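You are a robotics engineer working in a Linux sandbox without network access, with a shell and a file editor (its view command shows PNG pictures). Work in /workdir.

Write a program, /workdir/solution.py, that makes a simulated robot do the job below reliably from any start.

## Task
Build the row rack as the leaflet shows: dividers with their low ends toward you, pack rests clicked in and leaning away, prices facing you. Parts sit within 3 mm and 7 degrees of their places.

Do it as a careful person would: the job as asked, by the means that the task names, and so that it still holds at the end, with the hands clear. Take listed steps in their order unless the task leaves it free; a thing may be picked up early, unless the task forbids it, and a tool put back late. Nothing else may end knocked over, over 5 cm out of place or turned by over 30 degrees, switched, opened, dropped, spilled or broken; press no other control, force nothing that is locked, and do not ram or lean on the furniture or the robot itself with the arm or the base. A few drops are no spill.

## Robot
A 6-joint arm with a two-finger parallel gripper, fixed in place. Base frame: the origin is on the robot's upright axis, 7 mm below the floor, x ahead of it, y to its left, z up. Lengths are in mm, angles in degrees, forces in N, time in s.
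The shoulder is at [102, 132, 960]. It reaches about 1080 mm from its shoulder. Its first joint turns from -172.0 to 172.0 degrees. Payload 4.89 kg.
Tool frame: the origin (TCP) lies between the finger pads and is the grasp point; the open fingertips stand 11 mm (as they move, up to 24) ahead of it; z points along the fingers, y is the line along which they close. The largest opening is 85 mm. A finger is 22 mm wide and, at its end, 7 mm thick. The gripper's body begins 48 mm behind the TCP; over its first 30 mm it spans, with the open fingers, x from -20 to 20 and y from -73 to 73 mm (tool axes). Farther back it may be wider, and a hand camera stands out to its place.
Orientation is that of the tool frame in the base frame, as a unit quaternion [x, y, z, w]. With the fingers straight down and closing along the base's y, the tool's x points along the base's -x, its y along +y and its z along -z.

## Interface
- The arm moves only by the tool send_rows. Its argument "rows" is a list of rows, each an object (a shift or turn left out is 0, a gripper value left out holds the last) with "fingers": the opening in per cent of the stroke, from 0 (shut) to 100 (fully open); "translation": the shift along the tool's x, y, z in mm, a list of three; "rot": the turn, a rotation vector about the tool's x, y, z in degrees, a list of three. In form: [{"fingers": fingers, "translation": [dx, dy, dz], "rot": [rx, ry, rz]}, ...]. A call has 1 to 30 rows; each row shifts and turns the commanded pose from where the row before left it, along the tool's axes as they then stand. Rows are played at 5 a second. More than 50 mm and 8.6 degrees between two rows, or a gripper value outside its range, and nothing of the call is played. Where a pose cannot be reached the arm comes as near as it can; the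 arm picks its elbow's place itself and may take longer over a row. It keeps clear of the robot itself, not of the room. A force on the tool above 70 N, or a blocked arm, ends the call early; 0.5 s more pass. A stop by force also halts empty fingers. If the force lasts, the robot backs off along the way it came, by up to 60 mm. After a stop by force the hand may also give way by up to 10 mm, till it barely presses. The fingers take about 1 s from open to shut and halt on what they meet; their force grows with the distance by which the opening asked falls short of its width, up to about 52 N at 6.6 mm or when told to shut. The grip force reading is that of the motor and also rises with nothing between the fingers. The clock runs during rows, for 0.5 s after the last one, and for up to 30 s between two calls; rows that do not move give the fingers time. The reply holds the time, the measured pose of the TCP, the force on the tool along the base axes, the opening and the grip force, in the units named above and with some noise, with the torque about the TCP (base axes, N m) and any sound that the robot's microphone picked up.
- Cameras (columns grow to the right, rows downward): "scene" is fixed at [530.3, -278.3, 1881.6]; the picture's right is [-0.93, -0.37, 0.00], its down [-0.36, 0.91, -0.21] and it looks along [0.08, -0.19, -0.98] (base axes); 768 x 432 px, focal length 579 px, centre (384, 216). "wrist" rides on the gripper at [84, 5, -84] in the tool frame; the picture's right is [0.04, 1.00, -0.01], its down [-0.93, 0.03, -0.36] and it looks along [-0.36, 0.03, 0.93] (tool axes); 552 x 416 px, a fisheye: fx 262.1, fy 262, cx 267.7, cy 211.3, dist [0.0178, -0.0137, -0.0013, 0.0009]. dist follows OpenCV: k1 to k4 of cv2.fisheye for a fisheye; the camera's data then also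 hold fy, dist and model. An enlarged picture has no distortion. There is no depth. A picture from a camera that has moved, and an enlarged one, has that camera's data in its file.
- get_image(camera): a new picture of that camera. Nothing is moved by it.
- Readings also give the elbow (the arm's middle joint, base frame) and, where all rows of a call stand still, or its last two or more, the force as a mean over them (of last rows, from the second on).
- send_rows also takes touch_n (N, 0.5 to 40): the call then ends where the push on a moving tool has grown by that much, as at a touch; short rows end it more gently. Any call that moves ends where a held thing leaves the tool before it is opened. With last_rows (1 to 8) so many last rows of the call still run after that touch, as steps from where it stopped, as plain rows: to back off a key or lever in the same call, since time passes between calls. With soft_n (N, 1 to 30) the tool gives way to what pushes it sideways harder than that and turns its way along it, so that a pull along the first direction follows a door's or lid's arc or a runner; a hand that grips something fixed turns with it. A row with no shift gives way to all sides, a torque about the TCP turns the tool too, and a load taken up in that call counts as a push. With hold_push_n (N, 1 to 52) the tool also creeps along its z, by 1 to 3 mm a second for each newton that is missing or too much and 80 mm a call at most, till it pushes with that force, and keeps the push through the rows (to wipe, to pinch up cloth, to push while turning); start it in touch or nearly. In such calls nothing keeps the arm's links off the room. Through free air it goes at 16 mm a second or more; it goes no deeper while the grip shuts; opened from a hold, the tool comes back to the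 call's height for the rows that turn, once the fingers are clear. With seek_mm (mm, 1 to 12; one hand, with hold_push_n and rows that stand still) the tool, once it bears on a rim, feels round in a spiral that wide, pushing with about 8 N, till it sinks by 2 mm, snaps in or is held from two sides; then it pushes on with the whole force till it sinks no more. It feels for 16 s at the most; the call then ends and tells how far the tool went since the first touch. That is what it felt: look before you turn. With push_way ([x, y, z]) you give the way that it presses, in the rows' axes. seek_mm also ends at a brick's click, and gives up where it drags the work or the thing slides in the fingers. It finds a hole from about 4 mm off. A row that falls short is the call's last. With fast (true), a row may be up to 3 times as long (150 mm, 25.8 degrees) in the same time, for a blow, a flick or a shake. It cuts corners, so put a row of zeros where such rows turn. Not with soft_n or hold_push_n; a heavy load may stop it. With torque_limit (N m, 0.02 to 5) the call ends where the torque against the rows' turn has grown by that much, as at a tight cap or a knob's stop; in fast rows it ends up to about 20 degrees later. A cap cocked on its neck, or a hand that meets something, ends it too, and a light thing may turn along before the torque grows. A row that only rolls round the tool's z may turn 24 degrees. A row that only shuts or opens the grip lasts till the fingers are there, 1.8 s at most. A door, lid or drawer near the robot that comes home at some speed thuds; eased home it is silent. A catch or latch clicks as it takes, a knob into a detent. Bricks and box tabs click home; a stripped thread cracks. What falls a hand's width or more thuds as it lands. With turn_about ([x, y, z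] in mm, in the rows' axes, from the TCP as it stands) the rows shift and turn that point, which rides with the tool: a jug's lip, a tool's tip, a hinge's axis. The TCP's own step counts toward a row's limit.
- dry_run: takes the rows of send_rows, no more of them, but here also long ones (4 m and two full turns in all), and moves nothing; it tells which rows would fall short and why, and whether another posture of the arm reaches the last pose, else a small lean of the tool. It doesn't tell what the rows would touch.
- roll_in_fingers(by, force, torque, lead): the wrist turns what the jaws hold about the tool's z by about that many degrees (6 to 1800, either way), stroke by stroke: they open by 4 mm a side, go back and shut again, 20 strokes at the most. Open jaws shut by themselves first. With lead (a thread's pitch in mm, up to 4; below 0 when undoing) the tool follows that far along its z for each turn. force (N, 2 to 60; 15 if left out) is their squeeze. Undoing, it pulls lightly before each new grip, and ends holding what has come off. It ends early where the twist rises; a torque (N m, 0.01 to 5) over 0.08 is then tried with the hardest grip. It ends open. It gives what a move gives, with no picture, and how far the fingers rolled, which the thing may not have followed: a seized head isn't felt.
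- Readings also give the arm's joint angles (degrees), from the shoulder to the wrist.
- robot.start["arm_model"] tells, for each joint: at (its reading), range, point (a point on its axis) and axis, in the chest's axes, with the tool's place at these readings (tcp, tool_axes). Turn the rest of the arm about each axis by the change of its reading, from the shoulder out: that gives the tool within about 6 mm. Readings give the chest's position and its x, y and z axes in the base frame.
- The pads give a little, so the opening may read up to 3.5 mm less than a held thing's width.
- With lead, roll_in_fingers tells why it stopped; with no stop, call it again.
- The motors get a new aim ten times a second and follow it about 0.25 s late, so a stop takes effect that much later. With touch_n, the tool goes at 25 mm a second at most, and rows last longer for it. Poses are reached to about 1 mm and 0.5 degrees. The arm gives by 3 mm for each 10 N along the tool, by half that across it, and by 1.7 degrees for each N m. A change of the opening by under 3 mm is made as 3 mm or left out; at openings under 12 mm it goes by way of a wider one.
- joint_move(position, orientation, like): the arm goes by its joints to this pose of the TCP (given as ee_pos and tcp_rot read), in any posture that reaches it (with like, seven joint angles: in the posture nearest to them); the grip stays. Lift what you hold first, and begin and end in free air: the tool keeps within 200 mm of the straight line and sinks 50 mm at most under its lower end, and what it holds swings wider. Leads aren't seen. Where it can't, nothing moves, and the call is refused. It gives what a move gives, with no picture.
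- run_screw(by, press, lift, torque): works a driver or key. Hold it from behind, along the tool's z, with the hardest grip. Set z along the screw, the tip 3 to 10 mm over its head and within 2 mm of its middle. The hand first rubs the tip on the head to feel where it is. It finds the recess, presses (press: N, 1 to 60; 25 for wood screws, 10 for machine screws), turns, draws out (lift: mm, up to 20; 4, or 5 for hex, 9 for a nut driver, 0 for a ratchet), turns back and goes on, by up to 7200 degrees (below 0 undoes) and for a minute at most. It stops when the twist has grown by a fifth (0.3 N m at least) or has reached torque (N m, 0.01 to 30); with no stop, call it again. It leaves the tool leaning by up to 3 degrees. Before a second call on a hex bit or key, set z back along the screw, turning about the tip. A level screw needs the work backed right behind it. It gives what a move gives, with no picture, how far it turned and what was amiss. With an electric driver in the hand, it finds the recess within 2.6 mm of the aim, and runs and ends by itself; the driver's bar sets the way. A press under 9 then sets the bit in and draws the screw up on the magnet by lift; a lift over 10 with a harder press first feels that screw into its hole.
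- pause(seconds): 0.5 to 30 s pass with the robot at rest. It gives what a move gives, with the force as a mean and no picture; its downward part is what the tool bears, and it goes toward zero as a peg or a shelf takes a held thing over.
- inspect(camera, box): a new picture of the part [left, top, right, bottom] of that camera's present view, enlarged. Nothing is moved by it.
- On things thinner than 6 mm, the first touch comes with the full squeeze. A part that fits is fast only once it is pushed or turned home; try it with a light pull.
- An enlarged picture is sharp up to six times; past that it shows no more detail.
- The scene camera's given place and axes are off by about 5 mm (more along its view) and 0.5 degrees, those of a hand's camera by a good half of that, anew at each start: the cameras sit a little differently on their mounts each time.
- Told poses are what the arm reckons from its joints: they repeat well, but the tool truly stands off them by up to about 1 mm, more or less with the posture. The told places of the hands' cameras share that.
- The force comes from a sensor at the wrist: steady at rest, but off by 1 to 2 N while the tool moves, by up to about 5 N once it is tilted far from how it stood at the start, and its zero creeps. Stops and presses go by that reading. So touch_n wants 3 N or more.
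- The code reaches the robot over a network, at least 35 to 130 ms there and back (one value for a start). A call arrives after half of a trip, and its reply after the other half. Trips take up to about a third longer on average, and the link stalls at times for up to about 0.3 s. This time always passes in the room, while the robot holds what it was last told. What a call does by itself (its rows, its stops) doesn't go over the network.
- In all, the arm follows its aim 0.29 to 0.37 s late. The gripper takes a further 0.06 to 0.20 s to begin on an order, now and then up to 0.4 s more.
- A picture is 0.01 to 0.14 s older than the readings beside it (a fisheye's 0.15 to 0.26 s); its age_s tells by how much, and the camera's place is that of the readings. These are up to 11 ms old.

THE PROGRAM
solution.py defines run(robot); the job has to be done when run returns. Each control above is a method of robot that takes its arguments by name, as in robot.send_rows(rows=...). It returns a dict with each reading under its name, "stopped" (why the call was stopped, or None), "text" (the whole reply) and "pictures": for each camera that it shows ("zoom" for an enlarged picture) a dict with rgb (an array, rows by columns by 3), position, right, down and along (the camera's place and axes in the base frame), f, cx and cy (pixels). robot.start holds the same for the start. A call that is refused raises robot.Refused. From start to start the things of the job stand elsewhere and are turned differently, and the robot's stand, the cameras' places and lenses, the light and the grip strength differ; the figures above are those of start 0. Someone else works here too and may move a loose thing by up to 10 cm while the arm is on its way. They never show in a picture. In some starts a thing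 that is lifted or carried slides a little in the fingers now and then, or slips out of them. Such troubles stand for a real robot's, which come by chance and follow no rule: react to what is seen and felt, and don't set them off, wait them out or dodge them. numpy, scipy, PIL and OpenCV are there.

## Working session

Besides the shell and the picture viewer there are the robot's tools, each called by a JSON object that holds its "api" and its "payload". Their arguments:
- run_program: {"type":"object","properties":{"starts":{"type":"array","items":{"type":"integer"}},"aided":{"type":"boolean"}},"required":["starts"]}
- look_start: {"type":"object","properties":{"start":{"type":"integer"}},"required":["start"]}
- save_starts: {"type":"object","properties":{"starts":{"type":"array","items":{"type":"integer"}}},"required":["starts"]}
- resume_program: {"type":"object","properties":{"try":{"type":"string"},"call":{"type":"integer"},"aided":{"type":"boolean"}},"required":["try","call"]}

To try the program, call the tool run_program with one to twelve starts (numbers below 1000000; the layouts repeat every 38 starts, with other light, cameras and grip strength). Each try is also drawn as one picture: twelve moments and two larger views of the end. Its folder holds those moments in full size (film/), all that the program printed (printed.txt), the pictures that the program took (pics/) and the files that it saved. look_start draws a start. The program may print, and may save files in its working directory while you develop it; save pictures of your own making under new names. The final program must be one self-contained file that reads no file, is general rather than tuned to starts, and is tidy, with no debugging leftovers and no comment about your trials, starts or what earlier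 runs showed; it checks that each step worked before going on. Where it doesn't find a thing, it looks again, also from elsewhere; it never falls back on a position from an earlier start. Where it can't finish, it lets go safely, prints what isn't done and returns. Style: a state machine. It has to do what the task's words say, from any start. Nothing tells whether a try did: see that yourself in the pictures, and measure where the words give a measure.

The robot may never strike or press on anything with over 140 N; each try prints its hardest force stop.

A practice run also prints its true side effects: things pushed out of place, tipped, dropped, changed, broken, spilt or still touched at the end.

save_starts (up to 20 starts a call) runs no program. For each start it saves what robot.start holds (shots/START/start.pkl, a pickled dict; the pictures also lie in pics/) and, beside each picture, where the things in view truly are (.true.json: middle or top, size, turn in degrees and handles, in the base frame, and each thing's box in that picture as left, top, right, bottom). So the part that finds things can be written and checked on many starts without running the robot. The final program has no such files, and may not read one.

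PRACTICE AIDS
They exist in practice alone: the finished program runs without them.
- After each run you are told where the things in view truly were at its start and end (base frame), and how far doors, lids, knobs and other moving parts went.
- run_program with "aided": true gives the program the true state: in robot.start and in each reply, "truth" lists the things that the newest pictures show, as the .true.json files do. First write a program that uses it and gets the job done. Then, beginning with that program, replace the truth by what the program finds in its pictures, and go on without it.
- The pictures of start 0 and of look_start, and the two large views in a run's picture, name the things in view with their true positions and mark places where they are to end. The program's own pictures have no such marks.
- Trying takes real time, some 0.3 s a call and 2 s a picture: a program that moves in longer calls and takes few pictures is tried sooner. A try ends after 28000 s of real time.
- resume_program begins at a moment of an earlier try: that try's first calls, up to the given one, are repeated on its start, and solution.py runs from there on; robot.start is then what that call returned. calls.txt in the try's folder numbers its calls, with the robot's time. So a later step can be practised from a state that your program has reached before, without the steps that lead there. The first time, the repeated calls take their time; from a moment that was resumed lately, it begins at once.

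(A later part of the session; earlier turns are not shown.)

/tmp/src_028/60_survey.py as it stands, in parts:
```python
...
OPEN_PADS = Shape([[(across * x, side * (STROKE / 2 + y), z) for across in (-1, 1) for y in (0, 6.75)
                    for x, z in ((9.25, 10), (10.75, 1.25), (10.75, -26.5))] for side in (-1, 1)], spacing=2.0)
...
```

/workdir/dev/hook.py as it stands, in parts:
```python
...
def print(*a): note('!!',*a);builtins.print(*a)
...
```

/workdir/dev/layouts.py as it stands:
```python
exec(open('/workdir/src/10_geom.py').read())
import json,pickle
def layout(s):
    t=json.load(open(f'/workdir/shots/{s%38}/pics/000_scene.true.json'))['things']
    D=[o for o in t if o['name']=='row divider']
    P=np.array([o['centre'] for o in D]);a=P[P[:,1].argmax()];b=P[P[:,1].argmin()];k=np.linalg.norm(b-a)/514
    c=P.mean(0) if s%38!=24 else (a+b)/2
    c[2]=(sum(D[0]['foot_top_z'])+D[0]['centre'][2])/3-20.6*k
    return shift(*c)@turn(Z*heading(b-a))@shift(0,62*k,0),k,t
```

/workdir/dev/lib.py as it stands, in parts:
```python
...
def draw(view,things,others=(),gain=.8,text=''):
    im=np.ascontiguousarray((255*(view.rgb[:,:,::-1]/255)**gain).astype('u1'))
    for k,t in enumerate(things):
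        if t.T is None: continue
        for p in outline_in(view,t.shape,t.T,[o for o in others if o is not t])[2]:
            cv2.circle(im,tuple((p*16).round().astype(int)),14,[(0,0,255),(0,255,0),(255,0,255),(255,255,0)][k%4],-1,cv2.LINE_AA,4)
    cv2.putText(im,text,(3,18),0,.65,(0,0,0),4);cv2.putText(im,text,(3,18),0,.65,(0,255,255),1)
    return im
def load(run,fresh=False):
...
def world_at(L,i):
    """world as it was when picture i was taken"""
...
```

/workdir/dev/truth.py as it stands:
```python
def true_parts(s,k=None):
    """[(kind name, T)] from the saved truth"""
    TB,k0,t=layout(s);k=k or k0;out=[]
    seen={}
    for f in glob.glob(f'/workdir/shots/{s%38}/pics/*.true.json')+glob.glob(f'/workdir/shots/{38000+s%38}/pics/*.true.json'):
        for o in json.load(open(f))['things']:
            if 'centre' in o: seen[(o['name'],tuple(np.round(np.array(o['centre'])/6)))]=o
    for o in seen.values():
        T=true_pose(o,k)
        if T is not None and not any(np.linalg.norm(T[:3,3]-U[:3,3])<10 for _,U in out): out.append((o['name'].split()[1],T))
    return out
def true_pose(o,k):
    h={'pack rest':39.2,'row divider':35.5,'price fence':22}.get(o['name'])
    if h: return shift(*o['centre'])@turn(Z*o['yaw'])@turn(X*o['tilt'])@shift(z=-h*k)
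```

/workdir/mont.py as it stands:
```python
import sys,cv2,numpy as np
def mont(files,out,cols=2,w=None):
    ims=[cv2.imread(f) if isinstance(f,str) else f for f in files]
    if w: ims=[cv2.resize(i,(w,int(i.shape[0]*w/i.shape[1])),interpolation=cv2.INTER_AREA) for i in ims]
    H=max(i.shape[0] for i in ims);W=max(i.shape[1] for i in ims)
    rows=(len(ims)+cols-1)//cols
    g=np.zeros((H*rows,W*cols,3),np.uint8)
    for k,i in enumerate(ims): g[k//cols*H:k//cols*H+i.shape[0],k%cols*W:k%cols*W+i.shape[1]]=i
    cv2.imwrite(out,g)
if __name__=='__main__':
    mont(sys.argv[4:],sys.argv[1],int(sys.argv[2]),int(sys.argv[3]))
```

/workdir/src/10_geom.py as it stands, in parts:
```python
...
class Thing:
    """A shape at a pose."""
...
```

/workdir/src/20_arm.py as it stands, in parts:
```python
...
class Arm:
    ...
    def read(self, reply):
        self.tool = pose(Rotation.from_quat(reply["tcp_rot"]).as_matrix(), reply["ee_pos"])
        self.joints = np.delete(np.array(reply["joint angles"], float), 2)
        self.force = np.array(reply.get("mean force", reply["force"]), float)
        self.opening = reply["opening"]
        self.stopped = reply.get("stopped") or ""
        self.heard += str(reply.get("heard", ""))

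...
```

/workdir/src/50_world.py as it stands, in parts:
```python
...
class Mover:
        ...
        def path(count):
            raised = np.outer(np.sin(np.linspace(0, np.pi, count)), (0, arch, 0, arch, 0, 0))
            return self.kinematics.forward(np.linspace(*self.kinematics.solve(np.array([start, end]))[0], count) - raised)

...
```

{"api": "run_program", "payload": {"starts": [38026,38027,38028,38029,38030,38031,38032,38033,38034,38035,38036,38037]}}

```text
start 38026: the program ran to its end; ended at 1055 s after 697 calls; force stops 0; side effects: none; picture: runs/030_start38026/film.png
truly, at the start (base frame, mm): row divider middle [838.0, -198.0, 793.0], turned 143.0 degrees; row divider middle [810.0, -236.0, 793.0], turned 143.0 degrees; row divider middle [560.0, -572.0, 793.0], turned 143.0 degrees; row divider middle [531.0, -610.0, 793.0], turned 143.0 degrees; price fence middle [620.0, -356.0, 779.0], turned 53.0 degrees; price fence middle [534.0, -448.0, 776.0], turned 52.0 degrees; price fence middle [704.0, -267.0, 776.0], turned 51.0 degrees; pack rest middle [1016.0, -266.0, 758.0], turned 85.0 degrees; pack rest middle [639.0, -712.0, 761.0], turned 65.0 degrees; pack rest middle [384.0, -568.0, 753.0], turned 43.0 degrees
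truly, at the end (base frame, mm): row divider middle [821.0, -315.0, 797.0], turned -35.0 degrees; row divider middle [705.0, -482.0, 796.0], turned -35.0 degrees; row divider middle [765.0, -396.0, 796.0], turned -35.0 degrees; row divider middle [650.0, -562.0, 796.0], turned -35.0 degrees; price fence middle [747.0, -324.0, 783.0], turned -125.0 degrees; price fence middle [690.0, -407.0, 783.0], turned -125.0 degrees; price fence middle [632.0, -491.0, 783.0], turned -125.0 degrees; pack rest middle [805.0, -365.0, 801.0], turned -125.0 degrees; pack rest middle [747.0, -448.0, 801.0], turned -125.0 degrees; pack rest middle [690.0, -531.0, 801.0], turned -125.0 degrees
PUT: the part slipped out of the fingers
PUT: the divider did not go in
PUT: the divider did not go in
PUT: the divider did not go in
The rack is built.

start 38027: the program ran to its end; ended at 1257 s after 841 calls; force stops 0; side effects: none; picture: runs/030_start38027/film.png
truly, at the start (base frame, mm): row divider middle [685.0, 391.0, 779.0], turned 172.0 degrees; row divider middle [679.0, 344.0, 779.0], turned 172.0 degrees; row divider middle [624.0, -71.0, 779.0], turned 172.0 degrees; row divider middle [617.0, -118.0, 779.0], turned 172.0 degrees; price fence middle [571.0, 147.0, 765.0], turned 82.0 degrees; price fence middle [587.0, 265.0, 765.0], turned 82.0 degrees; price fence middle [555.0, 30.0, 765.0], turned 82.0 degrees; pack rest middle [774.0, 319.0, 753.0], turned -145.0 degrees; pack rest middle [684.0, -187.0, 739.0], turned 85.0 degrees; pack rest middle [493.0, -163.0, 739.0], turned 45.0 degrees
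truly, at the end (base frame, mm): row divider middle [723.0, 182.0, 782.0], turned -8.0 degrees; row divider middle [710.0, 81.0, 782.0], turned -7.0 degrees; row divider middle [697.0, -20.0, 782.0], turned -8.0 degrees; row divider middle [736.0, 280.0, 782.0], turned -7.0 degrees; price fence middle [605.0, 149.0, 742.0], turned 83.0 degrees; price fence middle [661.0, 138.0, 769.0], turned -98.0 degrees; price fence middle [648.0, 38.0, 769.0], turned -97.0 degrees; pack rest middle [731.0, 129.0, 787.0], turned -97.0 degrees; pack rest middle [745.0, 229.0, 787.0], turned -98.0 degrees; pack rest middle [718.0, 29.0, 787.0], turned -97.0 degrees; row rack parts board middle [679.0, 133.0, 744.0], turned -98.0 degrees
PUT: the pack rest did not go in
PUT: the pack rest did not go in
PUT: the part slipped out of the fingers
PUT: the part slipped out of the fingers
PUT: the divider did not go in
PUT: the part slipped out of the fingers
PUT: the part slipped out of the fingers
TAKE: the fingers did not close on the part
TAKE: there is no way to take the fence home
TAKE: there is no way to take the fence home
TAKE: there is no way to take the fence home
TAKE: there is no way to take the fence home
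TAKE: there is no way to take the fence home
Not fitted: fence

start 38028: the program ran to its end; ended at 1378 s after 892 calls; force stops 0; side effects: none; picture: runs/030_start38028/film.png
truly, at the start (base frame, mm): row divider middle [516.0, 570.0, 777.0], turned -168.0 degrees; row divider middle [535.0, 509.0, 774.0], turned -167.0 degrees; row divider middle [608.0, 116.0, 777.0], turned -168.0 degrees; row divider middle [618.0, 70.0, 777.0], turned -168.0 degrees; price fence middle [488.0, 304.0, 763.0], turned 102.0 degrees; price fence middle [464.0, 420.0, 763.0], turned -78.0 degrees; price fence middle [528.0, 174.0, 760.0], turned -80.0 degrees; pack rest middle [607.0, 666.0, 737.0], turned -95.0 degrees; pack rest middle [693.0, 84.0, 745.0], turned -179.0 degrees; pack rest middle [479.0, 78.0, 741.0], turned 11.0 degrees; row rack parts board middle [594.0, 326.0, 742.0], turned -78.0 degrees; row rack base middle [627.0, 332.0, 747.0], turned -78.0 degrees
truly, at the end (base frame, mm): row divider middle [604.0, 457.0, 781.0], turned 13.0 degrees; row divider middle [543.0, 491.0, 750.0], turned -161.0 degrees; row divider middle [674.0, 164.0, 781.0], turned 13.0 degrees; row divider middle [651.0, 262.0, 781.0], turned 13.0 degrees; price fence middle [562.0, 397.0, 767.0], turned -77.0 degrees; price fence middle [585.0, 300.0, 767.0], turned -77.0 degrees; price fence middle [608.0, 202.0, 767.0], turned -76.0 degrees; pack rest middle [630.0, 413.0, 785.0], turned -77.0 degrees; pack rest middle [653.0, 316.0, 785.0], turned -78.0 degrees; pack rest middle [677.0, 218.0, 785.0], turned -76.0 degrees; row rack parts board middle [595.0, 325.0, 742.0], turned -78.0 degrees
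PUT: the pack rest did not go in
TAKE: the fingers did not close on the part
TAKE: the fingers did not close on the part
TAKE: the fingers did not close on the part
TAKE: the fingers did not close on the part
TAKE: the fingers did not close on the part
TAKE: the fingers did not close on the part
TAKE: the fingers did not close on the part
TAKE: the fingers did not close on the part
TAKE: the fingers did not close on the part
TAKE: the fingers did not close on the part
TAKE: the fingers did not close on the part
TAKE: the fingers did not close on the part
TAKE: there is no way to take the divider home
TAKE: there is no way to take the divider home
TAKE: the fingers did not close on the part
TAKE: there is no way to take the divider home
TAKE: there is no way to take the divider home
TAKE: there is no way to take the divider home
Not fitted: divider

start 38029: the program ran to its end; ended at 840 s after 559 calls; force stops 0; side effects: none; picture: runs/030_start38029/film.png
truly, at the start (base frame, mm): row divider middle [712.0, -122.0, 781.0], turned -34.0 degrees; row divider middle [686.0, -162.0, 781.0], turned 146.0 degrees; row divider middle [453.0, -507.0, 781.0], turned 146.0 degrees; row divider middle [426.0, -546.0, 781.0], turned 146.0 degrees; price fence middle [479.0, -288.0, 765.0], turned 46.0 degrees; price fence middle [436.0, -387.0, 767.0], turned 56.0 degrees; price fence middle [569.0, -191.0, 767.0], turned 56.0 degrees; pack rest middle [851.0, -168.0, 748.0], turned -32.0 degrees; pack rest middle [699.0, -415.0, 750.0], turned 147.0 degrees; pack rest middle [308.0, -497.0, 746.0], turned 153.0 degrees; row rack parts board middle [593.0, -350.0, 747.0], turned -124.0 degrees; row rack base middle [620.0, -369.0, 751.0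], turned -124.0 degrees
truly, at the end (base frame, mm): row divider middle [706.0, -248.0, 785.0], turned -34.0 degrees; row divider middle [594.0, -412.0, 785.0], turned -34.0 degrees; row divider middle [537.0, -495.0, 785.0], turned -35.0 degrees; row divider middle [651.0, -330.0, 785.0], turned -35.0 degrees; price fence middle [634.0, -257.0, 771.0], turned -125.0 degrees; price fence middle [577.0, -340.0, 771.0], turned -125.0 degrees; price fence middle [520.0, -422.0, 771.0], turned -125.0 degrees; pack rest middle [578.0, -462.0, 789.0], turned -123.0 degrees; pack rest middle [635.0, -379.0, 789.0], turned -125.0 degrees; pack rest middle [691.0, -297.0, 789.0], turned -125.0 degrees
The rack is built.

start 38030: the program ran to its end; ended at 812 s after 542 calls; force stops 0; side effects: none; picture: runs/030_start38030/film.png
truly, at the start (base frame, mm): row divider middle [659.0, 468.0, 785.0], turned -2.0 degrees; row divider middle [657.0, 419.0, 785.0], turned -2.0 degrees; row divider middle [639.0, -15.0, 785.0], turned -2.0 degrees; row divider middle [637.0, -64.0, 785.0], turned -2.0 degrees; price fence middle [565.0, 206.0, 771.0], turned -92.0 degrees; price fence middle [560.0, 83.0, 771.0], turned -92.0 degrees; price fence middle [569.0, 329.0, 771.0], turned -92.0 degrees; pack rest middle [791.0, 381.0, 752.0], turned -122.0 degrees; pack rest middle [731.0, -16.0, 752.0], turned 171.0 degrees; pack rest middle [533.0, -107.0, 749.0], turned 77.0 degrees; stand pillar middle [581.0, 36.0, 754.0], turned -176.0 degrees; row rack parts board middle [678.0, 201.0, 749.0], turned -92.0 degrees; row rack base middle [712.0, 200.0, 754.0], turned -92.0 degrees; thumb nut middle [603.0, -137.0, 744.0], turned -49.0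 degrees; row rack leaflet middle [945.0, 36.0, 865.0], turned -91.0 degrees
truly, at the end (base frame, mm): row divider middle [721.0, 356.0, 789.0], turned -2.0 degrees; row divider middle [719.0, 254.0, 789.0], turned -2.0 degrees; row divider middle [710.0, 43.0, 789.0], turned -2.0 degrees; row divider middle [714.0, 146.0, 789.0], turned -2.0 degrees; price fence middle [663.0, 307.0, 775.0], turned -92.0 degrees; price fence middle [660.0, 202.0, 775.0], turned -92.0 degrees; price fence middle [655.0, 98.0, 775.0], turned -92.0 degrees; pack rest middle [728.0, 95.0, 794.0], turned -92.0 degrees; pack rest middle [736.0, 304.0, 794.0], turned -92.0 degrees; pack rest middle [732.0, 199.0, 794.0], turned -92.0 degrees; stand pillar middle [581.0, 36.0, 754.0], turned -176.0 degrees; thumb nut middle [603.0, -137.0, 744.0], turned -49.0 degrees; stand plinth middle [483.0, -373.0, 797.0], turned 39.0 degrees; row rack parts board middle [678.0, 201.0, 749.0], turned -92.0 degrees
The rack is built.

start 38031: the program ran to its end; ended at 980 s after 635 calls; force stops 0; side effects: none; picture: runs/030_start38031/film.png
truly, at the start (base frame, mm): row divider middle [581.0, 489.0, 780.0], turned -176.0 degrees; row divider middle [584.0, 442.0, 780.0], turned -176.0 degrees; row divider middle [613.0, 24.0, 780.0], turned -176.0 degrees; row divider middle [617.0, -23.0, 780.0], turned -176.0 degrees; price fence middle [498.0, 228.0, 764.0], turned 97.0 degrees; price fence middle [526.0, 109.0, 766.0], turned 94.0 degrees; price fence middle [510.0, 346.0, 766.0], turned 94.0 degrees; pack rest middle [684.0, 434.0, 755.0], turned -120.0 degrees; pack rest middle [754.0, -37.0, 749.0], turned 98.0 degrees; pack rest middle [471.0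, -42.0, 740.0], turned -169.0 degrees; row rack parts board middle [627.0, 235.0, 746.0], turned -86.0 degrees; row rack base middle [660.0, 237.0, 750.0], turned -86.0 degrees
truly, at the end (base frame, mm): row divider middle [653.0, 388.0, 784.0], turned 4.0 degrees; row divider middle [660.0, 288.0, 784.0], turned 4.0 degrees; row divider middle [673.0, 87.0, 784.0], turned 4.0 degrees; row divider middle [667.0, 187.0, 784.0], turned 4.0 degrees; price fence middle [601.0, 334.0, 770.0], turned -86.0 degrees; price fence middle [608.0, 234.0, 770.0], turned -86.0 degrees; price fence middle [614.0, 133.0, 770.0], turned -86.0 degrees; pack rest middle [678.0, 239.0, 788.0], turned -86.0 degrees; pack rest middle [672.0, 339.0, 788.0], turned -86.0 degrees; pack rest middle [685.0, 138.0, 788.0], turned -87.0 degrees; row rack parts board middle [627.0, 235.0, 746.0], turned -86.0 degrees; row rack base middle [659.0, 237.0, 750.0], turned -86.0 degrees; yellow t-shirt middle [773.0, -208.0, 770.0], its own corners (two of the hem, then the upper outer ends) [[688.0, -204.0, 735.0], [778.0, -180.0, 735.0], [796.0, -308.0, 734.0], [710.0, -137.0, 735.0]], the middle of its top edge [865.0, -270.0, 740.0], 17% lying open
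PUT: the pack rest did not go in
The rack is built.

start 38032: the program ran to its end; ended at 914 s after 600 calls; force stops 0; side effects: none; picture: runs/030_start38032/film.png
truly, at the start (base frame, mm): row divider middle [797.0, -60.0, 779.0], turned 141.0 degrees; row divider middle [768.0, -96.0, 779.0], turned 141.0 degrees; row divider middle [512.0, -414.0, 779.0], turned 141.0 degrees; row divider middle [483.0, -450.0, 779.0], turned 141.0 degrees; price fence middle [579.0, -205.0, 766.0], turned 51.0 degrees; price fence middle [506.0, -296.0, 766.0], turned 51.0 degrees; price fence middle [652.0, -115.0, 766.0], turned 51.0 degrees; pack rest middle [931.0, -78.0, 740.0], turned -115.0 degrees; pack rest middle [536.0, -510.0, 748.0], turned -36.0 degrees; pack rest middle [339.0, -326.0, 740.0], turned -96.0 degrees
truly, at the end (base frame, mm): row divider middle [782.0, -180.0, 783.0], turned -39.0 degrees; row divider middle [722.0, -256.0, 783.0], turned -39.0 degrees; row divider middle [599.0, -409.0, 783.0], turned -39.0 degrees; row divider middle [660.0, -333.0, 783.0], turned -39.0 degrees; price fence middle [710.0, -185.0, 769.0], turned -129.0 degrees; price fence middle [649.0, -261.0, 769.0], turned -129.0 degrees; price fence middle [587.0, -337.0, 769.0], turned -129.0 degrees; pack rest middle [640.0, -381.0, 787.0], turned -129.0 degrees; pack rest middle [763.0, -228.0, 787.0], turned -129.0 degrees; pack rest middle [702.0, -304.0, 787.0], turned -129.0 degrees
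The rack is built.

start 38033: the program ran to its end; ended at 899 s after 612 calls; force stops 0; side effects: none; picture: runs/030_start38033/film.png
truly, at the start (base frame, mm): row divider middle [862.0, -137.0, 776.0], turned 141.0 degrees; row divider middle [832.0, -174.0, 776.0], turned 141.0 degrees; row divider middle [574.0, -492.0, 776.0], turned 141.0 degrees; row divider middle [545.0, -528.0, 776.0], turned -39.0 degrees; price fence middle [707.0, -182.0, 760.0], turned 51.0 degrees; price fence middle [559.0, -363.0, 760.0], turned 52.0 degrees; price fence middle [642.0, -283.0, 763.0], turned 51.0 degrees; pack rest middle [1039.0, -177.0, 737.0], turned 58.0 degrees; pack rest middle [568.0, -626.0, 737.0], turned -130.0 degrees; pack rest middle [414.0, -510.0, 737.0], turned 18.0 degrees
truly, at the end (base frame, mm): row divider middle [846.0, -259.0, 780.0], turned -39.0 degrees; row divider middle [786.0, -334.0, 780.0], turned -39.0 degrees; row divider middle [662.0, -487.0, 780.0], turned -39.0 degrees; row divider middle [723.0, -412.0, 780.0], turned -39.0 degrees; price fence middle [773.0, -263.0, 766.0], turned -129.0 degrees; price fence middle [712.0, -340.0, 766.0], turned -129.0 degrees; price fence middle [650.0, -416.0, 766.0], turned -129.0 degrees; pack rest middle [827.0, -306.0, 784.0], turned -129.0 degrees; pack rest middle [765.0, -383.0, 784.0], turned -129.0 degrees; pack rest middle [703.0, -459.0, 784.0], turned -129.0 degrees
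PUT: the pack rest did not go in
PUT: the pack rest did not go in
The rack is built.

start 38034: the program ran to its end; ended at 863 s after 594 calls; force stops 0; side effects: none; picture: runs/030_start38034/film.png
truly, at the start (base frame, mm): row divider middle [713.0, -128.0, 793.0], turned 144.0 degrees; row divider middle [685.0, -167.0, 793.0], turned -36.0 degrees; row divider middle [436.0, -514.0, 793.0], turned -35.0 degrees; row divider middle [407.0, -554.0, 793.0], turned 144.0 degrees; price fence middle [493.0, -293.0, 779.0], turned 54.0 degrees; price fence middle [564.0, -194.0, 779.0], turned -126.0 degrees; price fence middle [422.0, -391.0, 779.0], turned -126.0 degrees; pack rest middle [813.0, -278.0, 759.0], turned -120.0 degrees; pack rest middle [476.0, -637.0, 761.0], turned 45.0 degrees; pack rest middle [273.0, -421.0, 752.0], turned -65.0 degrees; row rack parts board middle [584.0, -358.0, 757.0], turned -126.0 degrees; row rack base middle [611.0, -378.0, 762.0], turned -126.0 degrees; row rack leaflet middle [798.0, -512.0, 869.0], turned -126.0 degrees
truly, at the end (base frame, mm): row divider middle [705.0, -255.0, 797.0], turned -36.0 degrees; row divider middle [644.0, -338.0, 797.0], turned -36.0 degrees; row divider middle [524.0, -507.0, 797.0], turned -36.0 degrees; row divider middle [585.0, -422.0, 797.0], turned -35.0 degrees; price fence middle [629.0, -264.0, 783.0], turned -126.0 degrees; price fence middle [569.0, -347.0, 783.0], turned -126.0 degrees; price fence middle [509.0, -431.0, 783.0], turned -126.0 degrees; pack rest middle [567.0, -473.0, 801.0], turned -126.0 degrees; pack rest middle [687.0, -306.0, 801.0], turned -126.0 degrees; pack rest middle [627.0, -389.0, 801.0], turned -126.0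 degrees; row rack parts board middle [584.0, -358.0, 757.0], turned -126.0 degrees
PUT: the pack rest did not go in
The rack is built.

start 38035: the program ran to its end; ended at 424 s after 325 calls; force stops 0; side effects: none; picture: runs/030_start38035/film.png
truly, at the start (base frame, mm): row divider middle [693.0, 374.0, 786.0], turned -180.0 degrees; row divider middle [693.0, 327.0, 786.0], turned -180.0 degrees; row divider middle [694.0, -83.0, 786.0], turned -180.0 degrees; row divider middle [694.0, -129.0, 786.0], turned -180.0 degrees; price fence middle [614.0, 122.0, 772.0], turned 90.0 degrees; price fence middle [614.0, 239.0, 772.0], turned -90.0 degrees; price fence middle [614.0, 6.0, 772.0], turned -90.0 degrees; pack rest middle [797.0, 421.0, 752.0], turned -172.0 degrees; pack rest middle [845.0, -179.0, 751.0], turned -1.0 degrees; pack rest middle [650.0, -198.0, 746.0], turned 88.0 degrees; glue shelf middle [389.0, -184.0, 750.0], turned -46.0 degrees; yellow t-shirt middle [837.0, -329.0, 776.0], its own corners (two of the hem, then the upper outer ends) [[752.0, -320.0, 741.0], [844.0, -302.0, 741.0], [853.0, -431.0, 741.0], [781.0, -257.0, 741.0]], the middle of its top edge [925.0, -398.0, 746.0], 17% lying open
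truly, at the end (base frame, mm): row divider middle [693.0, 374.0, 786.0], turned -180.0 degrees; row divider middle [693.0, 327.0, 786.0], turned -180.0 degrees; row divider middle [694.0, -83.0, 786.0], turned -180.0 degrees; row divider middle [694.0, -129.0, 786.0], turned -180.0 degrees; price fence middle [614.0, 122.0, 772.0], turned 90.0 degrees; price fence middle [614.0, 239.0, 772.0], turned -90.0 degrees; price fence middle [615.0, 6.0, 772.0], turned -90.0 degrees; pack rest middle [543.0, 39.0, 746.0], turned 15.0 degrees; pack rest middle [773.0, 122.0, 794.0], turned -90.0 degrees; pack rest middle [773.0, 24.0, 794.0], turned -90.0 degrees; glue shelf middle [389.0, -184.0, 750.0], turned -46.0 degrees
PUT: it can't be seen how the part sits in the fingers
RETHINK: it can't be seen how the part sits in the fingers
RETHINK: it can't be seen how the part sits in the fingers
RETHINK: it can't be seen how the part sits in the fingers
RETHINK: it can't be seen how the part sits in the fingers
RETHINK: it can't be seen how the part sits in the fingers
RETHINK: it can't be seen how the part sits in the fingers
RETHINK: it can't be seen how the part sits in the fingers
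RETHINK: it can't be seen how the part sits in the fingers
RETHINK: it can't be seen how the part sits in the fingers
RETHINK: it can't be seen how the part sits in the fingers
RETHINK: it can't be seen how the part sits in the fingers
RETHINK: it can't be seen how the part sits in the fingers
RETHINK: it can't be seen how the part sits in the fingers
RETHINK: it can't be seen how the part sits in the fingers
RETHINK: it can't be seen how the part sits in the fingers
RETHINK: it can't be seen how the part sits in the fingers
RETHINK: it can't be seen how the part sits in the fingers
RETHINK: it can't be seen how the part sits in the fingers
Not fitted: pack rest, divider, divider, divider, divider, fence, fence, fence

start 38036: the program ran to its end; ended at 4285 s after 2722 calls; force stops 1, the hardest at 70 N; side effects: none; picture: runs/030_start38036/film.png
truly, at the start (base frame, mm): row divider middle [818.0, -242.0, 783.0], turned -51.0 degrees; row divider middle [781.0, -271.0, 783.0], turned 129.0 degrees; row divider middle [463.0, -533.0, 783.0], turned 129.0 degrees; row divider middle [427.0, -563.0, 783.0], turned 129.0 degrees; price fence middle [572.0, -341.0, 770.0], turned 39.0 degrees; price fence middle [662.0, -266.0, 770.0], turned 39.0 degrees; price fence middle [481.0, -415.0, 770.0], turned 39.0 degrees; pack rest middle [941.0, -374.0, 749.0], turned 27.0 degrees; pack rest middle [523.0, -708.0, 751.0], turned 44.0 degrees; pack rest middle [304.0, -476.0, 748.0], turned 23.0 degrees; yellow t-shirt middle [364.0, -799.0, 774.0], its own corners (two of the hem, then the upper outer ends) [[318.0, -728.0, 738.0], [389.0, -787.0, 738.0], [296.0, -876.0, 738.0], [384.0, -707.0, 738.0]], the middle of its top edge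 [366.0, -911.0, 744.0], 17% lying open
truly, at the end (base frame, mm): row divider middle [818.0, -242.0, 783.0], turned -51.0 degrees; row divider middle [782.0, -272.0, 783.0], turned 129.0 degrees; row divider middle [464.0, -534.0, 783.0], turned 129.0 degrees; row divider middle [427.0, -563.0, 783.0], turned 129.0 degrees; price fence middle [572.0, -341.0, 770.0], turned 39.0 degrees; price fence middle [662.0, -267.0, 770.0], turned 39.0 degrees; price fence middle [481.0, -415.0, 770.0], turned 39.0 degrees; pack rest middle [439.0, -261.0, 752.0], turned -56.0 degrees; pack rest middle [476.0, -318.0, 744.0], turned 131.0 degrees; pack rest middle [377.0, -380.0, 752.0], turned -50.0 degrees
TAKE: the pack rest is no longer where it was
PUT: the place has been moved
PUT: the place has been moved
PUT: the place has been moved
PUT: the place has been moved
PUT: the place has been moved
RETHINK: the part slipped out of the fingers
SEARCH: there is no clear way for the arm
SEARCH: there is no clear way for the arm
TAKE: there is no way to take the pack rest home
TAKE: there is no way to take the pack rest home
PUT: the pack rest did not go in
PUT: the pack rest did not go in
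PUT: the pack rest did not go in
TAKE: the pack rest is no longer where it was
SEARCH: there is no clear way for the arm
PUT: the place has been moved
TAKE: the pack rest is no longer where it was
TAKE: the pack rest is no longer where it was
SEARCH: there is no clear way for the arm
PUT: the place has been moved
PUT: the pack rest did not go in
PUT: the place has been moved
PUT: the part slipped out of the fingers
SEARCH: there is no clear way for the arm
PUT: the pack rest did not go in
PUT: the pack rest did not go in
PUT: the pack rest did not go in
PUT: the pack rest did not go in
PUT: the pack rest did not go in
PUT: the pack rest did not go in
PUT: the pack rest did not go in
Not fitted: pack rest, pack rest, pack rest, divider, divider, divider, divider, fence, fence, fence

start 38037: the program ran to its end; ended at 1119 s after 792 calls; force stops 0; side effects: none; picture: runs/030_start38037/film.png
truly, at the start (base frame, mm): row divider middle [849.0, -136.0, 789.0], turned 140.0 degrees; row divider middle [819.0, -171.0, 789.0], turned 140.0 degrees; row divider middle [555.0, -486.0, 789.0], turned -40.0 degrees; row divider middle [525.0, -522.0, 789.0], turned 140.0 degrees; price fence middle [613.0, -272.0, 772.0], turned 51.0 degrees; price fence middle [532.0, -352.0, 772.0], turned 65.0 degrees; price fence middle [701.0, -188.0, 775.0], turned 50.0 degrees; pack rest middle [983.0, -225.0, 757.0], turned 136.0 degrees; pack rest middle [552.0, -628.0, 749.0], turned -139.0 degrees; pack rest middle [425.0, -473.0, 757.0], turned 10.0 degrees; row rack parts board middle [708.0, -347.0, 755.0], turned -130.0 degrees; row rack base middle [733.0, -368.0, 759.0], turned -130.0 degrees
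truly, at the end (base frame, mm): row divider middle [833.0, -255.0, 792.0], turned -40.0 degrees; row divider middle [768.0, -332.0, 792.0], turned -40.0 degrees; row divider middle [640.0, -485.0, 792.0], turned -40.0 degrees; row divider middle [705.0, -407.0, 792.0], turned -40.0 degrees; price fence middle [580.0, -245.0, 749.0], turned 51.0 degrees; price fence middle [695.0, -336.0, 779.0], turned -130.0 degrees; price fence middle [631.0, -411.0, 779.0], turned -130.0 degrees; pack rest middle [748.0, -380.0, 797.0], turned -130.0 degrees; pack rest middle [684.0, -455.0, 797.0], turned -130.0 degrees; pack rest middle [811.0, -304.0, 797.0], turned -130.0 degrees
PUT: the part slipped out of the fingers
PUT: the part slipped out of the fingers
TAKE: the fingers did not close on the part
TAKE: the part slipped out of the fingers
TAKE: there is no way to take the fence home
TAKE: there is no way to take the fence home
TAKE: there is no way to take the fence home
TAKE: there is no way to take the fence home
TAKE: there is no way to take the fence home
Not fitted: fence
```

```bash
cd /workdir && rm -rf runs/026* runs/027*; head -60 runs/030_start38036/trace.txt | cut -c1-170; cat dev/v.py; python dev/v.py 030_start38036 "0 1 2 3 4 5 6 7 8 9" 5 o
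```

```text
   0.0 SURVEY  real 0
  22.5 STOCK  real 27
  77.1   hues [-148.62   66.25  135.49]
  77.1   match 0.55 [2, 4, 6, 8] [-244.2  -57.6   -9.2    0.6    0.5   90.6] vs guess [  -1.1   -0.5    4.3   -0.     5.2 -179.3]
  77.1   match 0.66 [2, 4, 6, 8] [-199.3  -57.6  -14.9   -0.2    0.4  -90.1] vs guess [-1.1 -0.4 -1.4  3.6  0.1 -0.1]
  77.1   match 0.59 [2, 4, 6, 8] [203.3 -58.7 -13.4   3.1  -4.3 -88.5] vs guess [ 0.1  4.5  0.5  8.8 -0.8  1.4]
  77.1   match 0.72 [2, 4, 6, 8] [245.3 -56.6 -25.   -1.7   4.6 -92. ] vs guess [ -2.1   2.2 -11.3  -0.    1.9  -2. ]
  77.1   match 0.71 [2, 4, 6, 8] [   1.1 -135.2  -18.     1.4   -1.3    0.1] vs guess [ 4.9  1.2 -3.3  1.4 -1.3  0.1]
  77.1   match 0.73 [2, 4, 6, 8] [-115.8 -136.2  -17.5   -0.1    3.3   -0.3] vs guess [-0.2  0.2 -2.8 -0.1  3.3 -0.3]
  77.1   match 0.52 [2, 4, 6, 8] [ 115.2 -134.8  -15.6    2.1   -1.2    0.3] vs guess [ 7.3  1.2 -0.9  2.1 -1.3 -2.7]
  77.1   match 0.60 [2, 4, 6, 8] [ 265.8   74.9    1.4    6.3 -148.3  -98.3] vs guess [ 0.2  3.   0.7  3.   1.5 -1.1]
  77.1   match 0.51 [2, 4, 6, 8] [ 277.6 -230.4  -22.5  -86.5   12.8  -15.5] vs guess [ -2.3  -8.4  14.7   4.6  35.3 174.9]
  77.1   match 0.52 [2, 4, 6, 8] [-262.8   83.5    4.4   14.6  145.7   89. ] vs guess [ 0.7  2.7  3.2  7.  -0.4 -2.2]
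  77.1   match 0.36 [2, 4, 6, 8] [-137.   -46.1   14.1    4.4  -89.7   -1.7] vs guess [   3.1  -47.8   57.8 -102.9   -3.5   -3.1]
  77.1   match 0.36 [2, 4, 6, 8] [ 140.6 -141.6   26.    20.2  -88.5    7. ] vs guess [-12.2  -3.1  10.   -1.8  36.7 167.5]
  77.1   match 0.25 [2, 4, 6, 8] [-48.8 -41.3   1.9 -70.9  61.2 -78.5] vs guess [ 30.2  -8.   -5.5  11.  -90.5  -2.2]
  77.1   match 0.60 [2, 4, 6, 8] [ 265.8   74.9    1.5    6.3 -148.3  -98.3] vs guess [ 0.  0. -0.  0. -0. -0.]
  77.1   match 0.52 [2, 4, 6, 8] [-262.7   83.5    4.6   14.2  145.7   88.7] vs guess [526.2  27.4  42.3   4.6 -16.4   5.5]
  77.1   match 0.51 [2, 4, 6, 8] [ 277.6 -230.4  -22.5  -86.5   12.8  -15.5] vs guess [  12.2 -140.9 -272.    34.4  -38.2 -169.1]
  77.1 CHOOSE  real 321
  77.1 LOCATE 0 real 321
 117.6   match 0.70 [35, 36, 37] [ 279.1   70.9   -1.7    6.4 -147.5 -100. ] vs guess [-12.9  -5.   -3.3  -1.2  -0.2  -0.2]
 117.6 JUDGE 0 real 341
 117.6 TAKE 0 real 341
 117.6   plan grip 258 w 32 cost 9 tilt 2 -> stop [  82. -227.   -6.] tilt 0 2.2s
 126.3   still True 38 0.83
 129.8      #102 13 {'touch_n': 6} [-0.4  0.   0.8] F [-0.3 -0.1  0.4] o 43.9  
 131.3      #103 1  [-0.4  0.   1. ] F [-0.4 -0.1  0.6] o 34.0  
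 133.2      #104 4 {'touch_n': 15} [-0.3  0.  18.9] F [-0.3  0.  -0.7] o 34.0  
 133.2   took [-0.   0.   1.   0.   0.3  0. ]
 133.2 PUT 0 real 352
 138.3   load 0.73 39 in tool [-1.  -0.4 -0.1 -0.  -4.2 -0.1]
 142.7   load 0.91 40 in tool [ 6.3  0.  -4.   0.1 -3.7 -0. ]
 142.7   load 0.49 41 in tool [ 4.6  0.  -5.6  0.1 -3.7 -0. ]
 148.4      #114 3  [ 0.   0.2 23. ] F [-0.   0.  -0.4] o 34.0  
 151.5      #115 14 {'touch_n': 4} [-0.6  0.7  1.3] F [-0.5  0.2  1.3] o 33.6 stopped in row 12: the force on the tool c 
 151.5   lower True [-0.7  1.4  0.1 -0.   0.2  0.1]
 152.8      #116 1  [-0.6  0.7  1.3] F [-0.4 -0.1  0.8] o 45.6  
 155.0      #117 7  [-0.1 -0.  41.5] F [-0.5  0.2 -0.1] o 45.6  
 155.0 CHOOSE 0 real 371
 155.0 LOCATE 0 real 371
 162.3   match 0.64 [42, 43, 44] [  87.4 -225.7   -8.1   80.6  -88.5  -50.5] vs guess [-1.  -5.3 -4.   3.6  2.   6.8]
 162.3 SEARCH 0 real 378
 183.3   match 0.53 [45, 48, 51] [  87.  -223.4  -13.4  -66.4  -71.1   67.9] vs guess [ 2.8  3.  -3.   0.5 -0.2 -3.1]
 183.3   match 0.59 [45, 48, 51] [  86.9 -222.    -7.    87.9  -82.6  -57.5] vs guess [-1.9 -2.3 -2.5  2.3  0.9 -2.4]
 183.3   match 0.49 [45, 48, 51] [  74.4 -222.1  -19.5  -56.7  -64.3   74.8] vs guess [ 5.   9.  -3.1 12.  -2.8 -3.2]
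 183.3   match 0.47 [45, 48, 51] [  86.5 -224.5  -10.8  -14.7  -96.    17.3] vs guess [-2.2 -0.5 -0.5  0.9 -6.9 19.9]
 183.3   match 0.42 [45, 48, 51] [  86.9 -216.3  -16.   -55.2  -81.7   76.4] vs guess [-1.8  5.6 -1.1  0.7  9.3 -6.7]
 183.3   match 0.47 [45, 48, 51] [  91.1 -221.4   -8.7  -68.9  -72.    70.8] vs guess [-0.1 -1.8  5.3 -1.  -2.  -0. ]
 183.3   match 0.48 [45, 48, 51] [  90.4 -216.5  -16.9   88.1  -63.   -58.8] vs guess [  4.7 -11.8   0.4  -7.9 -11.8  -3. ]
 183.3   match 0.42 [45, 48, 51] [  84.4 -227.4  -16.4 -118.7   -3.9  132.1] vs guess [ 7.8  0.9 -4.6  0.6 -6.2 -3.7]
 183.3   match 0.62 [45, 48, 51] [  88.5 -222.6  -16.2  -68.4  -75.5   64.9] vs guess [   2.    17.1   10.4    7.4    1.  -169.4]
 183.3   match 0.62 [45, 48, 51] [ 240.7 -521.9  -45.5   12.1  -24.2 -129.6] vs guess [ 10.4  36.7   2.3  34.3 -64.2  63.3]
 183.3   match 0.63 [45, 48, 51] [ 343.3 -204.1  -46.3  -44.1  -41.9   45.9] vs guess [  56.5  -19.7   41.1 -118.8   -8.4   81.4]
 222.1   match 0.23 [54, 55, 56] [ 326.2 -202.6  -35.5  -55.5  -34.9   72. ] vs guess [-4.3 -2.3 19.7 -1.4 -3.2 27.8]
 231.9   match 0.35 [57, 58, 59] [ 225.8 -529.1  -37.6  -16.7    6.7   51.8] vs guess [  15.1   -3.     9.9   19.   -14.2 -172.4]
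 242.6   match 0.65 [60, 61, 62] [  88.5 -227.6   -8.9   82.6  -84.8  -54. ] vs guess [  -4.4   -7.6   -0.4    2.   -25.3 -170.1]
 242.6 JUDGE 0 real 535
 242.6   off place [ 0.3 -5.1 -4.6  1.5  2.3  3.1]
 242.6 TAKE 0 real 536
exec(open('/workdir/dev/lib.py').read())
# v.py run "indices" cols [o] : logged pictures, with the part's pose as known at the next picture
L=load(sys.argv[1]);ims=[];idx=list(eval(sys.argv[2]));sc=float(sys.argv[5]) if len(sys.argv)>5 else .7
for i in idx:
    v=L['view'](i);th=[]
    if len(sys.argv)>4 and sys.argv[4]=='o':
        w,p=world_at(L,i);e=L['log'][i];th=[Thing(p.shape,e['tool']@e['load']) if e['load'] is not None else p]
    ims.append(cv2.resize(draw(v,th,text=f'{i} {v.tag}'),None,fx=sc*552/v.size[0],fy=sc*552/v.size[0],interpolation=cv2.INTER_AREA))
mont(ims,'/tmp/m.png',int(sys.argv[3]))Traceback (most recent call last):
  File "/workdir/dev/v.py", line 3, in <module>
    L=load(sys.argv[1]);ims=[];idx=list(eval(sys.argv[2]));sc=float(sys.argv[5]) if len(sys.argv)>5 else .7
                                        ~~~~^^^^^^^^^^^^^
  File "<string>", line 1
    0 1 2 3 4 5 6 7 8 9
      ^
SyntaxError: invalid syntax
```

View /tmp/m.png

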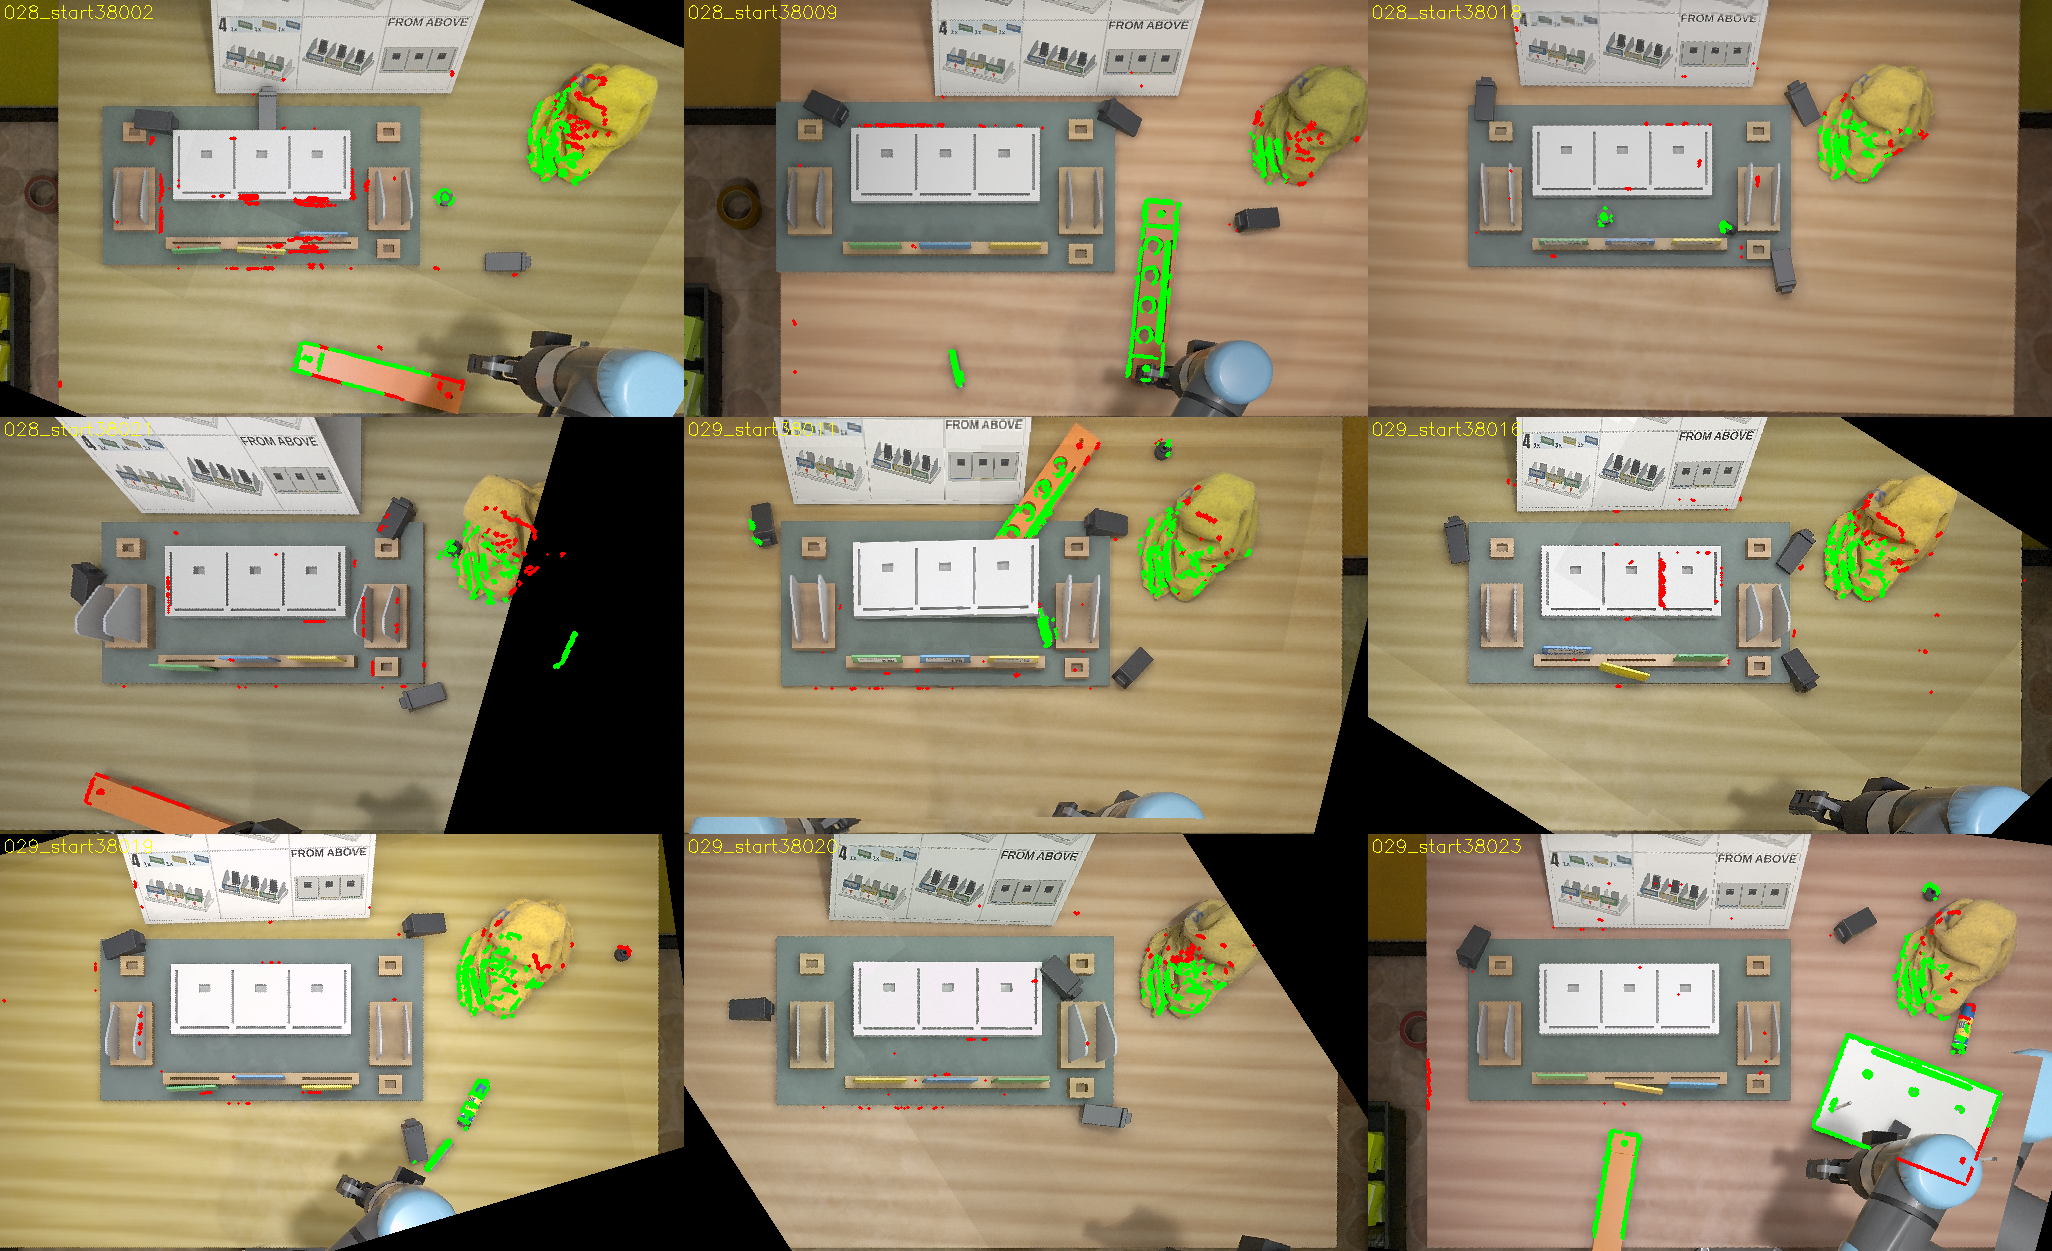

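```bash
cd /workdir && cat dev/t_survey.py; python - <<'E'
exec(open('/workdir/dev/lib.py').read())
for d in sorted(glob.glob('runs/030*')):
    L=load(os.path.basename(d));print(d[-5:],L['mounts']['wrist'],L['mounts']['scene'],'%.3f'%L['scale'],L['base'][:3,3])
L=load('030_start38036');w,_=world_at(L,36);ims=[]
for i in range(1,10):
    v=L['view'](i)
    if i>2 and i%2: 
        th=[Thing(OPEN_PADS,v.in_front[0].T)];v.in_front=[];v.spheres=np.zeros((0,3))
    else: th=[w.base]
    ims.append(cv2.resize(draw(v,th,text=str(i)),None,fx=600/v.size[0],fy=600/v.size[0]))
mont([ims[i] for i in (0,1,3,5,7,2)],'/tmp/m.png',3)
E
```

```text
exec(open('/workdir/dev/lib.py').read())
_sp=sight_pads;_su=support;SC=[]
def support(*a,**k):
    r=_su(*a,**k);SC.append(r);return r
for d in sorted(glob.glob('runs/%s*/log.pkl'%sys.argv[1])):
  for pads in (1,0):
    P=[]
    def sight_pads(v):
        if not pads: return None
        r=_sp(v);P.append(max(SC[-14:]));return r
    run=d[5:-8];L=load(run,True)
    if 'base' not in L: continue
    vs=L['tagged']('survey');it=iter(vs);eyes=L['eyes'];eyes.whole_scene=lambda:next(it);eyes.zoom=lambda *a:next(it)
    m=Mover(L['arm'],eyes);m.look_at=lambda *a,**k:None;m.park=lambda:None;t0=time.time()
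    try: survey(m,eyes,0)
    except Trouble as e: print(e)
    w=m.world;TB,k,t=layout(L['s'])
    print(run,'k %+.4f'%(w.scale-k),six(inverse(TB)@w.base.T),eyes.mounts['wrist'],eyes.mounts['scene'],np.array(P),'%.1f s'%(time.time()-t0),flush=True)
38026 [-3.14  1.65 -5.61 -0.03 -0.08  0.2 ] [-1.88 -2.78 -4.02  0.33  0.16  0.34] 0.997 [ 731.33 -437.2   771.  ]
38027 [ 1.3  -0.67 -0.41  0.26 -0.04 -0.03] [ 1.38  0.42  9.08 -0.14 -0.25 -0.01] 0.998 [712.57 130.9  757.7 ]
38028 [ 1.07  0.54  4.99  0.23 -0.36 -0.24] [-1.17  0.62 -0.79  0.49 -0.15  0.14] 0.991 [634.92 310.47 755.17]
38029 [-1.97 -1.28  3.5   0.02 -0.28  0.13] [-0.15  3.43  8.66 -0.07 -0.23  0.26] 0.989 [ 619.29 -367.8   760.72]
38030 [ 0.3   1.32  4.87  0.11  0.03 -0.09] [ 1.42  5.11 -5.26 -0.25 -0.26  0.05] 1.031 [711.56 199.74 763.36]
38031 [ 1.79  1.1   2.85  0.1  -0.7  -0.03] [-3.21  3.47  7.55  0.08 -0.38  0.91] 0.992 [658.93 237.65 759.72]
38032 [ 1.56 -1.65 -3.47 -0.04  0.18 -0.31] [-0.51  1.68 -1.17 -0.24 -0.33  0.02] 0.970 [ 687.24 -292.69  758.48]
38033 [ 0.18  0.3   0.08  0.47 -0.01 -0.11] [-0.55  1.75 12.35  0.02  0.35  0.55] 0.975 [ 750.05 -371.7   755.49]
38034 [ 2.33 -0.83 -2.07  0.01  0.06 -0.1 ] [-2.73 -0.58  1.35 -0.1  -0.19  0.01] 1.018 [ 611.7  -377.54  770.6 ]
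38035 [-0.8   1.33 -2.64  0.31  0.18  0.03] [ 0.46  1.99 -0.22 -0.17 -0.15  0.06] 0.975 [754.3  121.99 764.81]
38036 [-4.26 -0.62  0.5  -0.71  1.43 -1.23] [ 6.37  3.79 30.25  1.09 -0.6  -1.91] 0.947 [ 664.28 -456.94  767.3 ]
38037 [-1.3  -0.23  2.02  0.11 -0.17  0.08] [-2.26 -2.1   6.67  0.09 -0.02 -0.09] 0.976 [ 733.29 -367.77  767.78]
```

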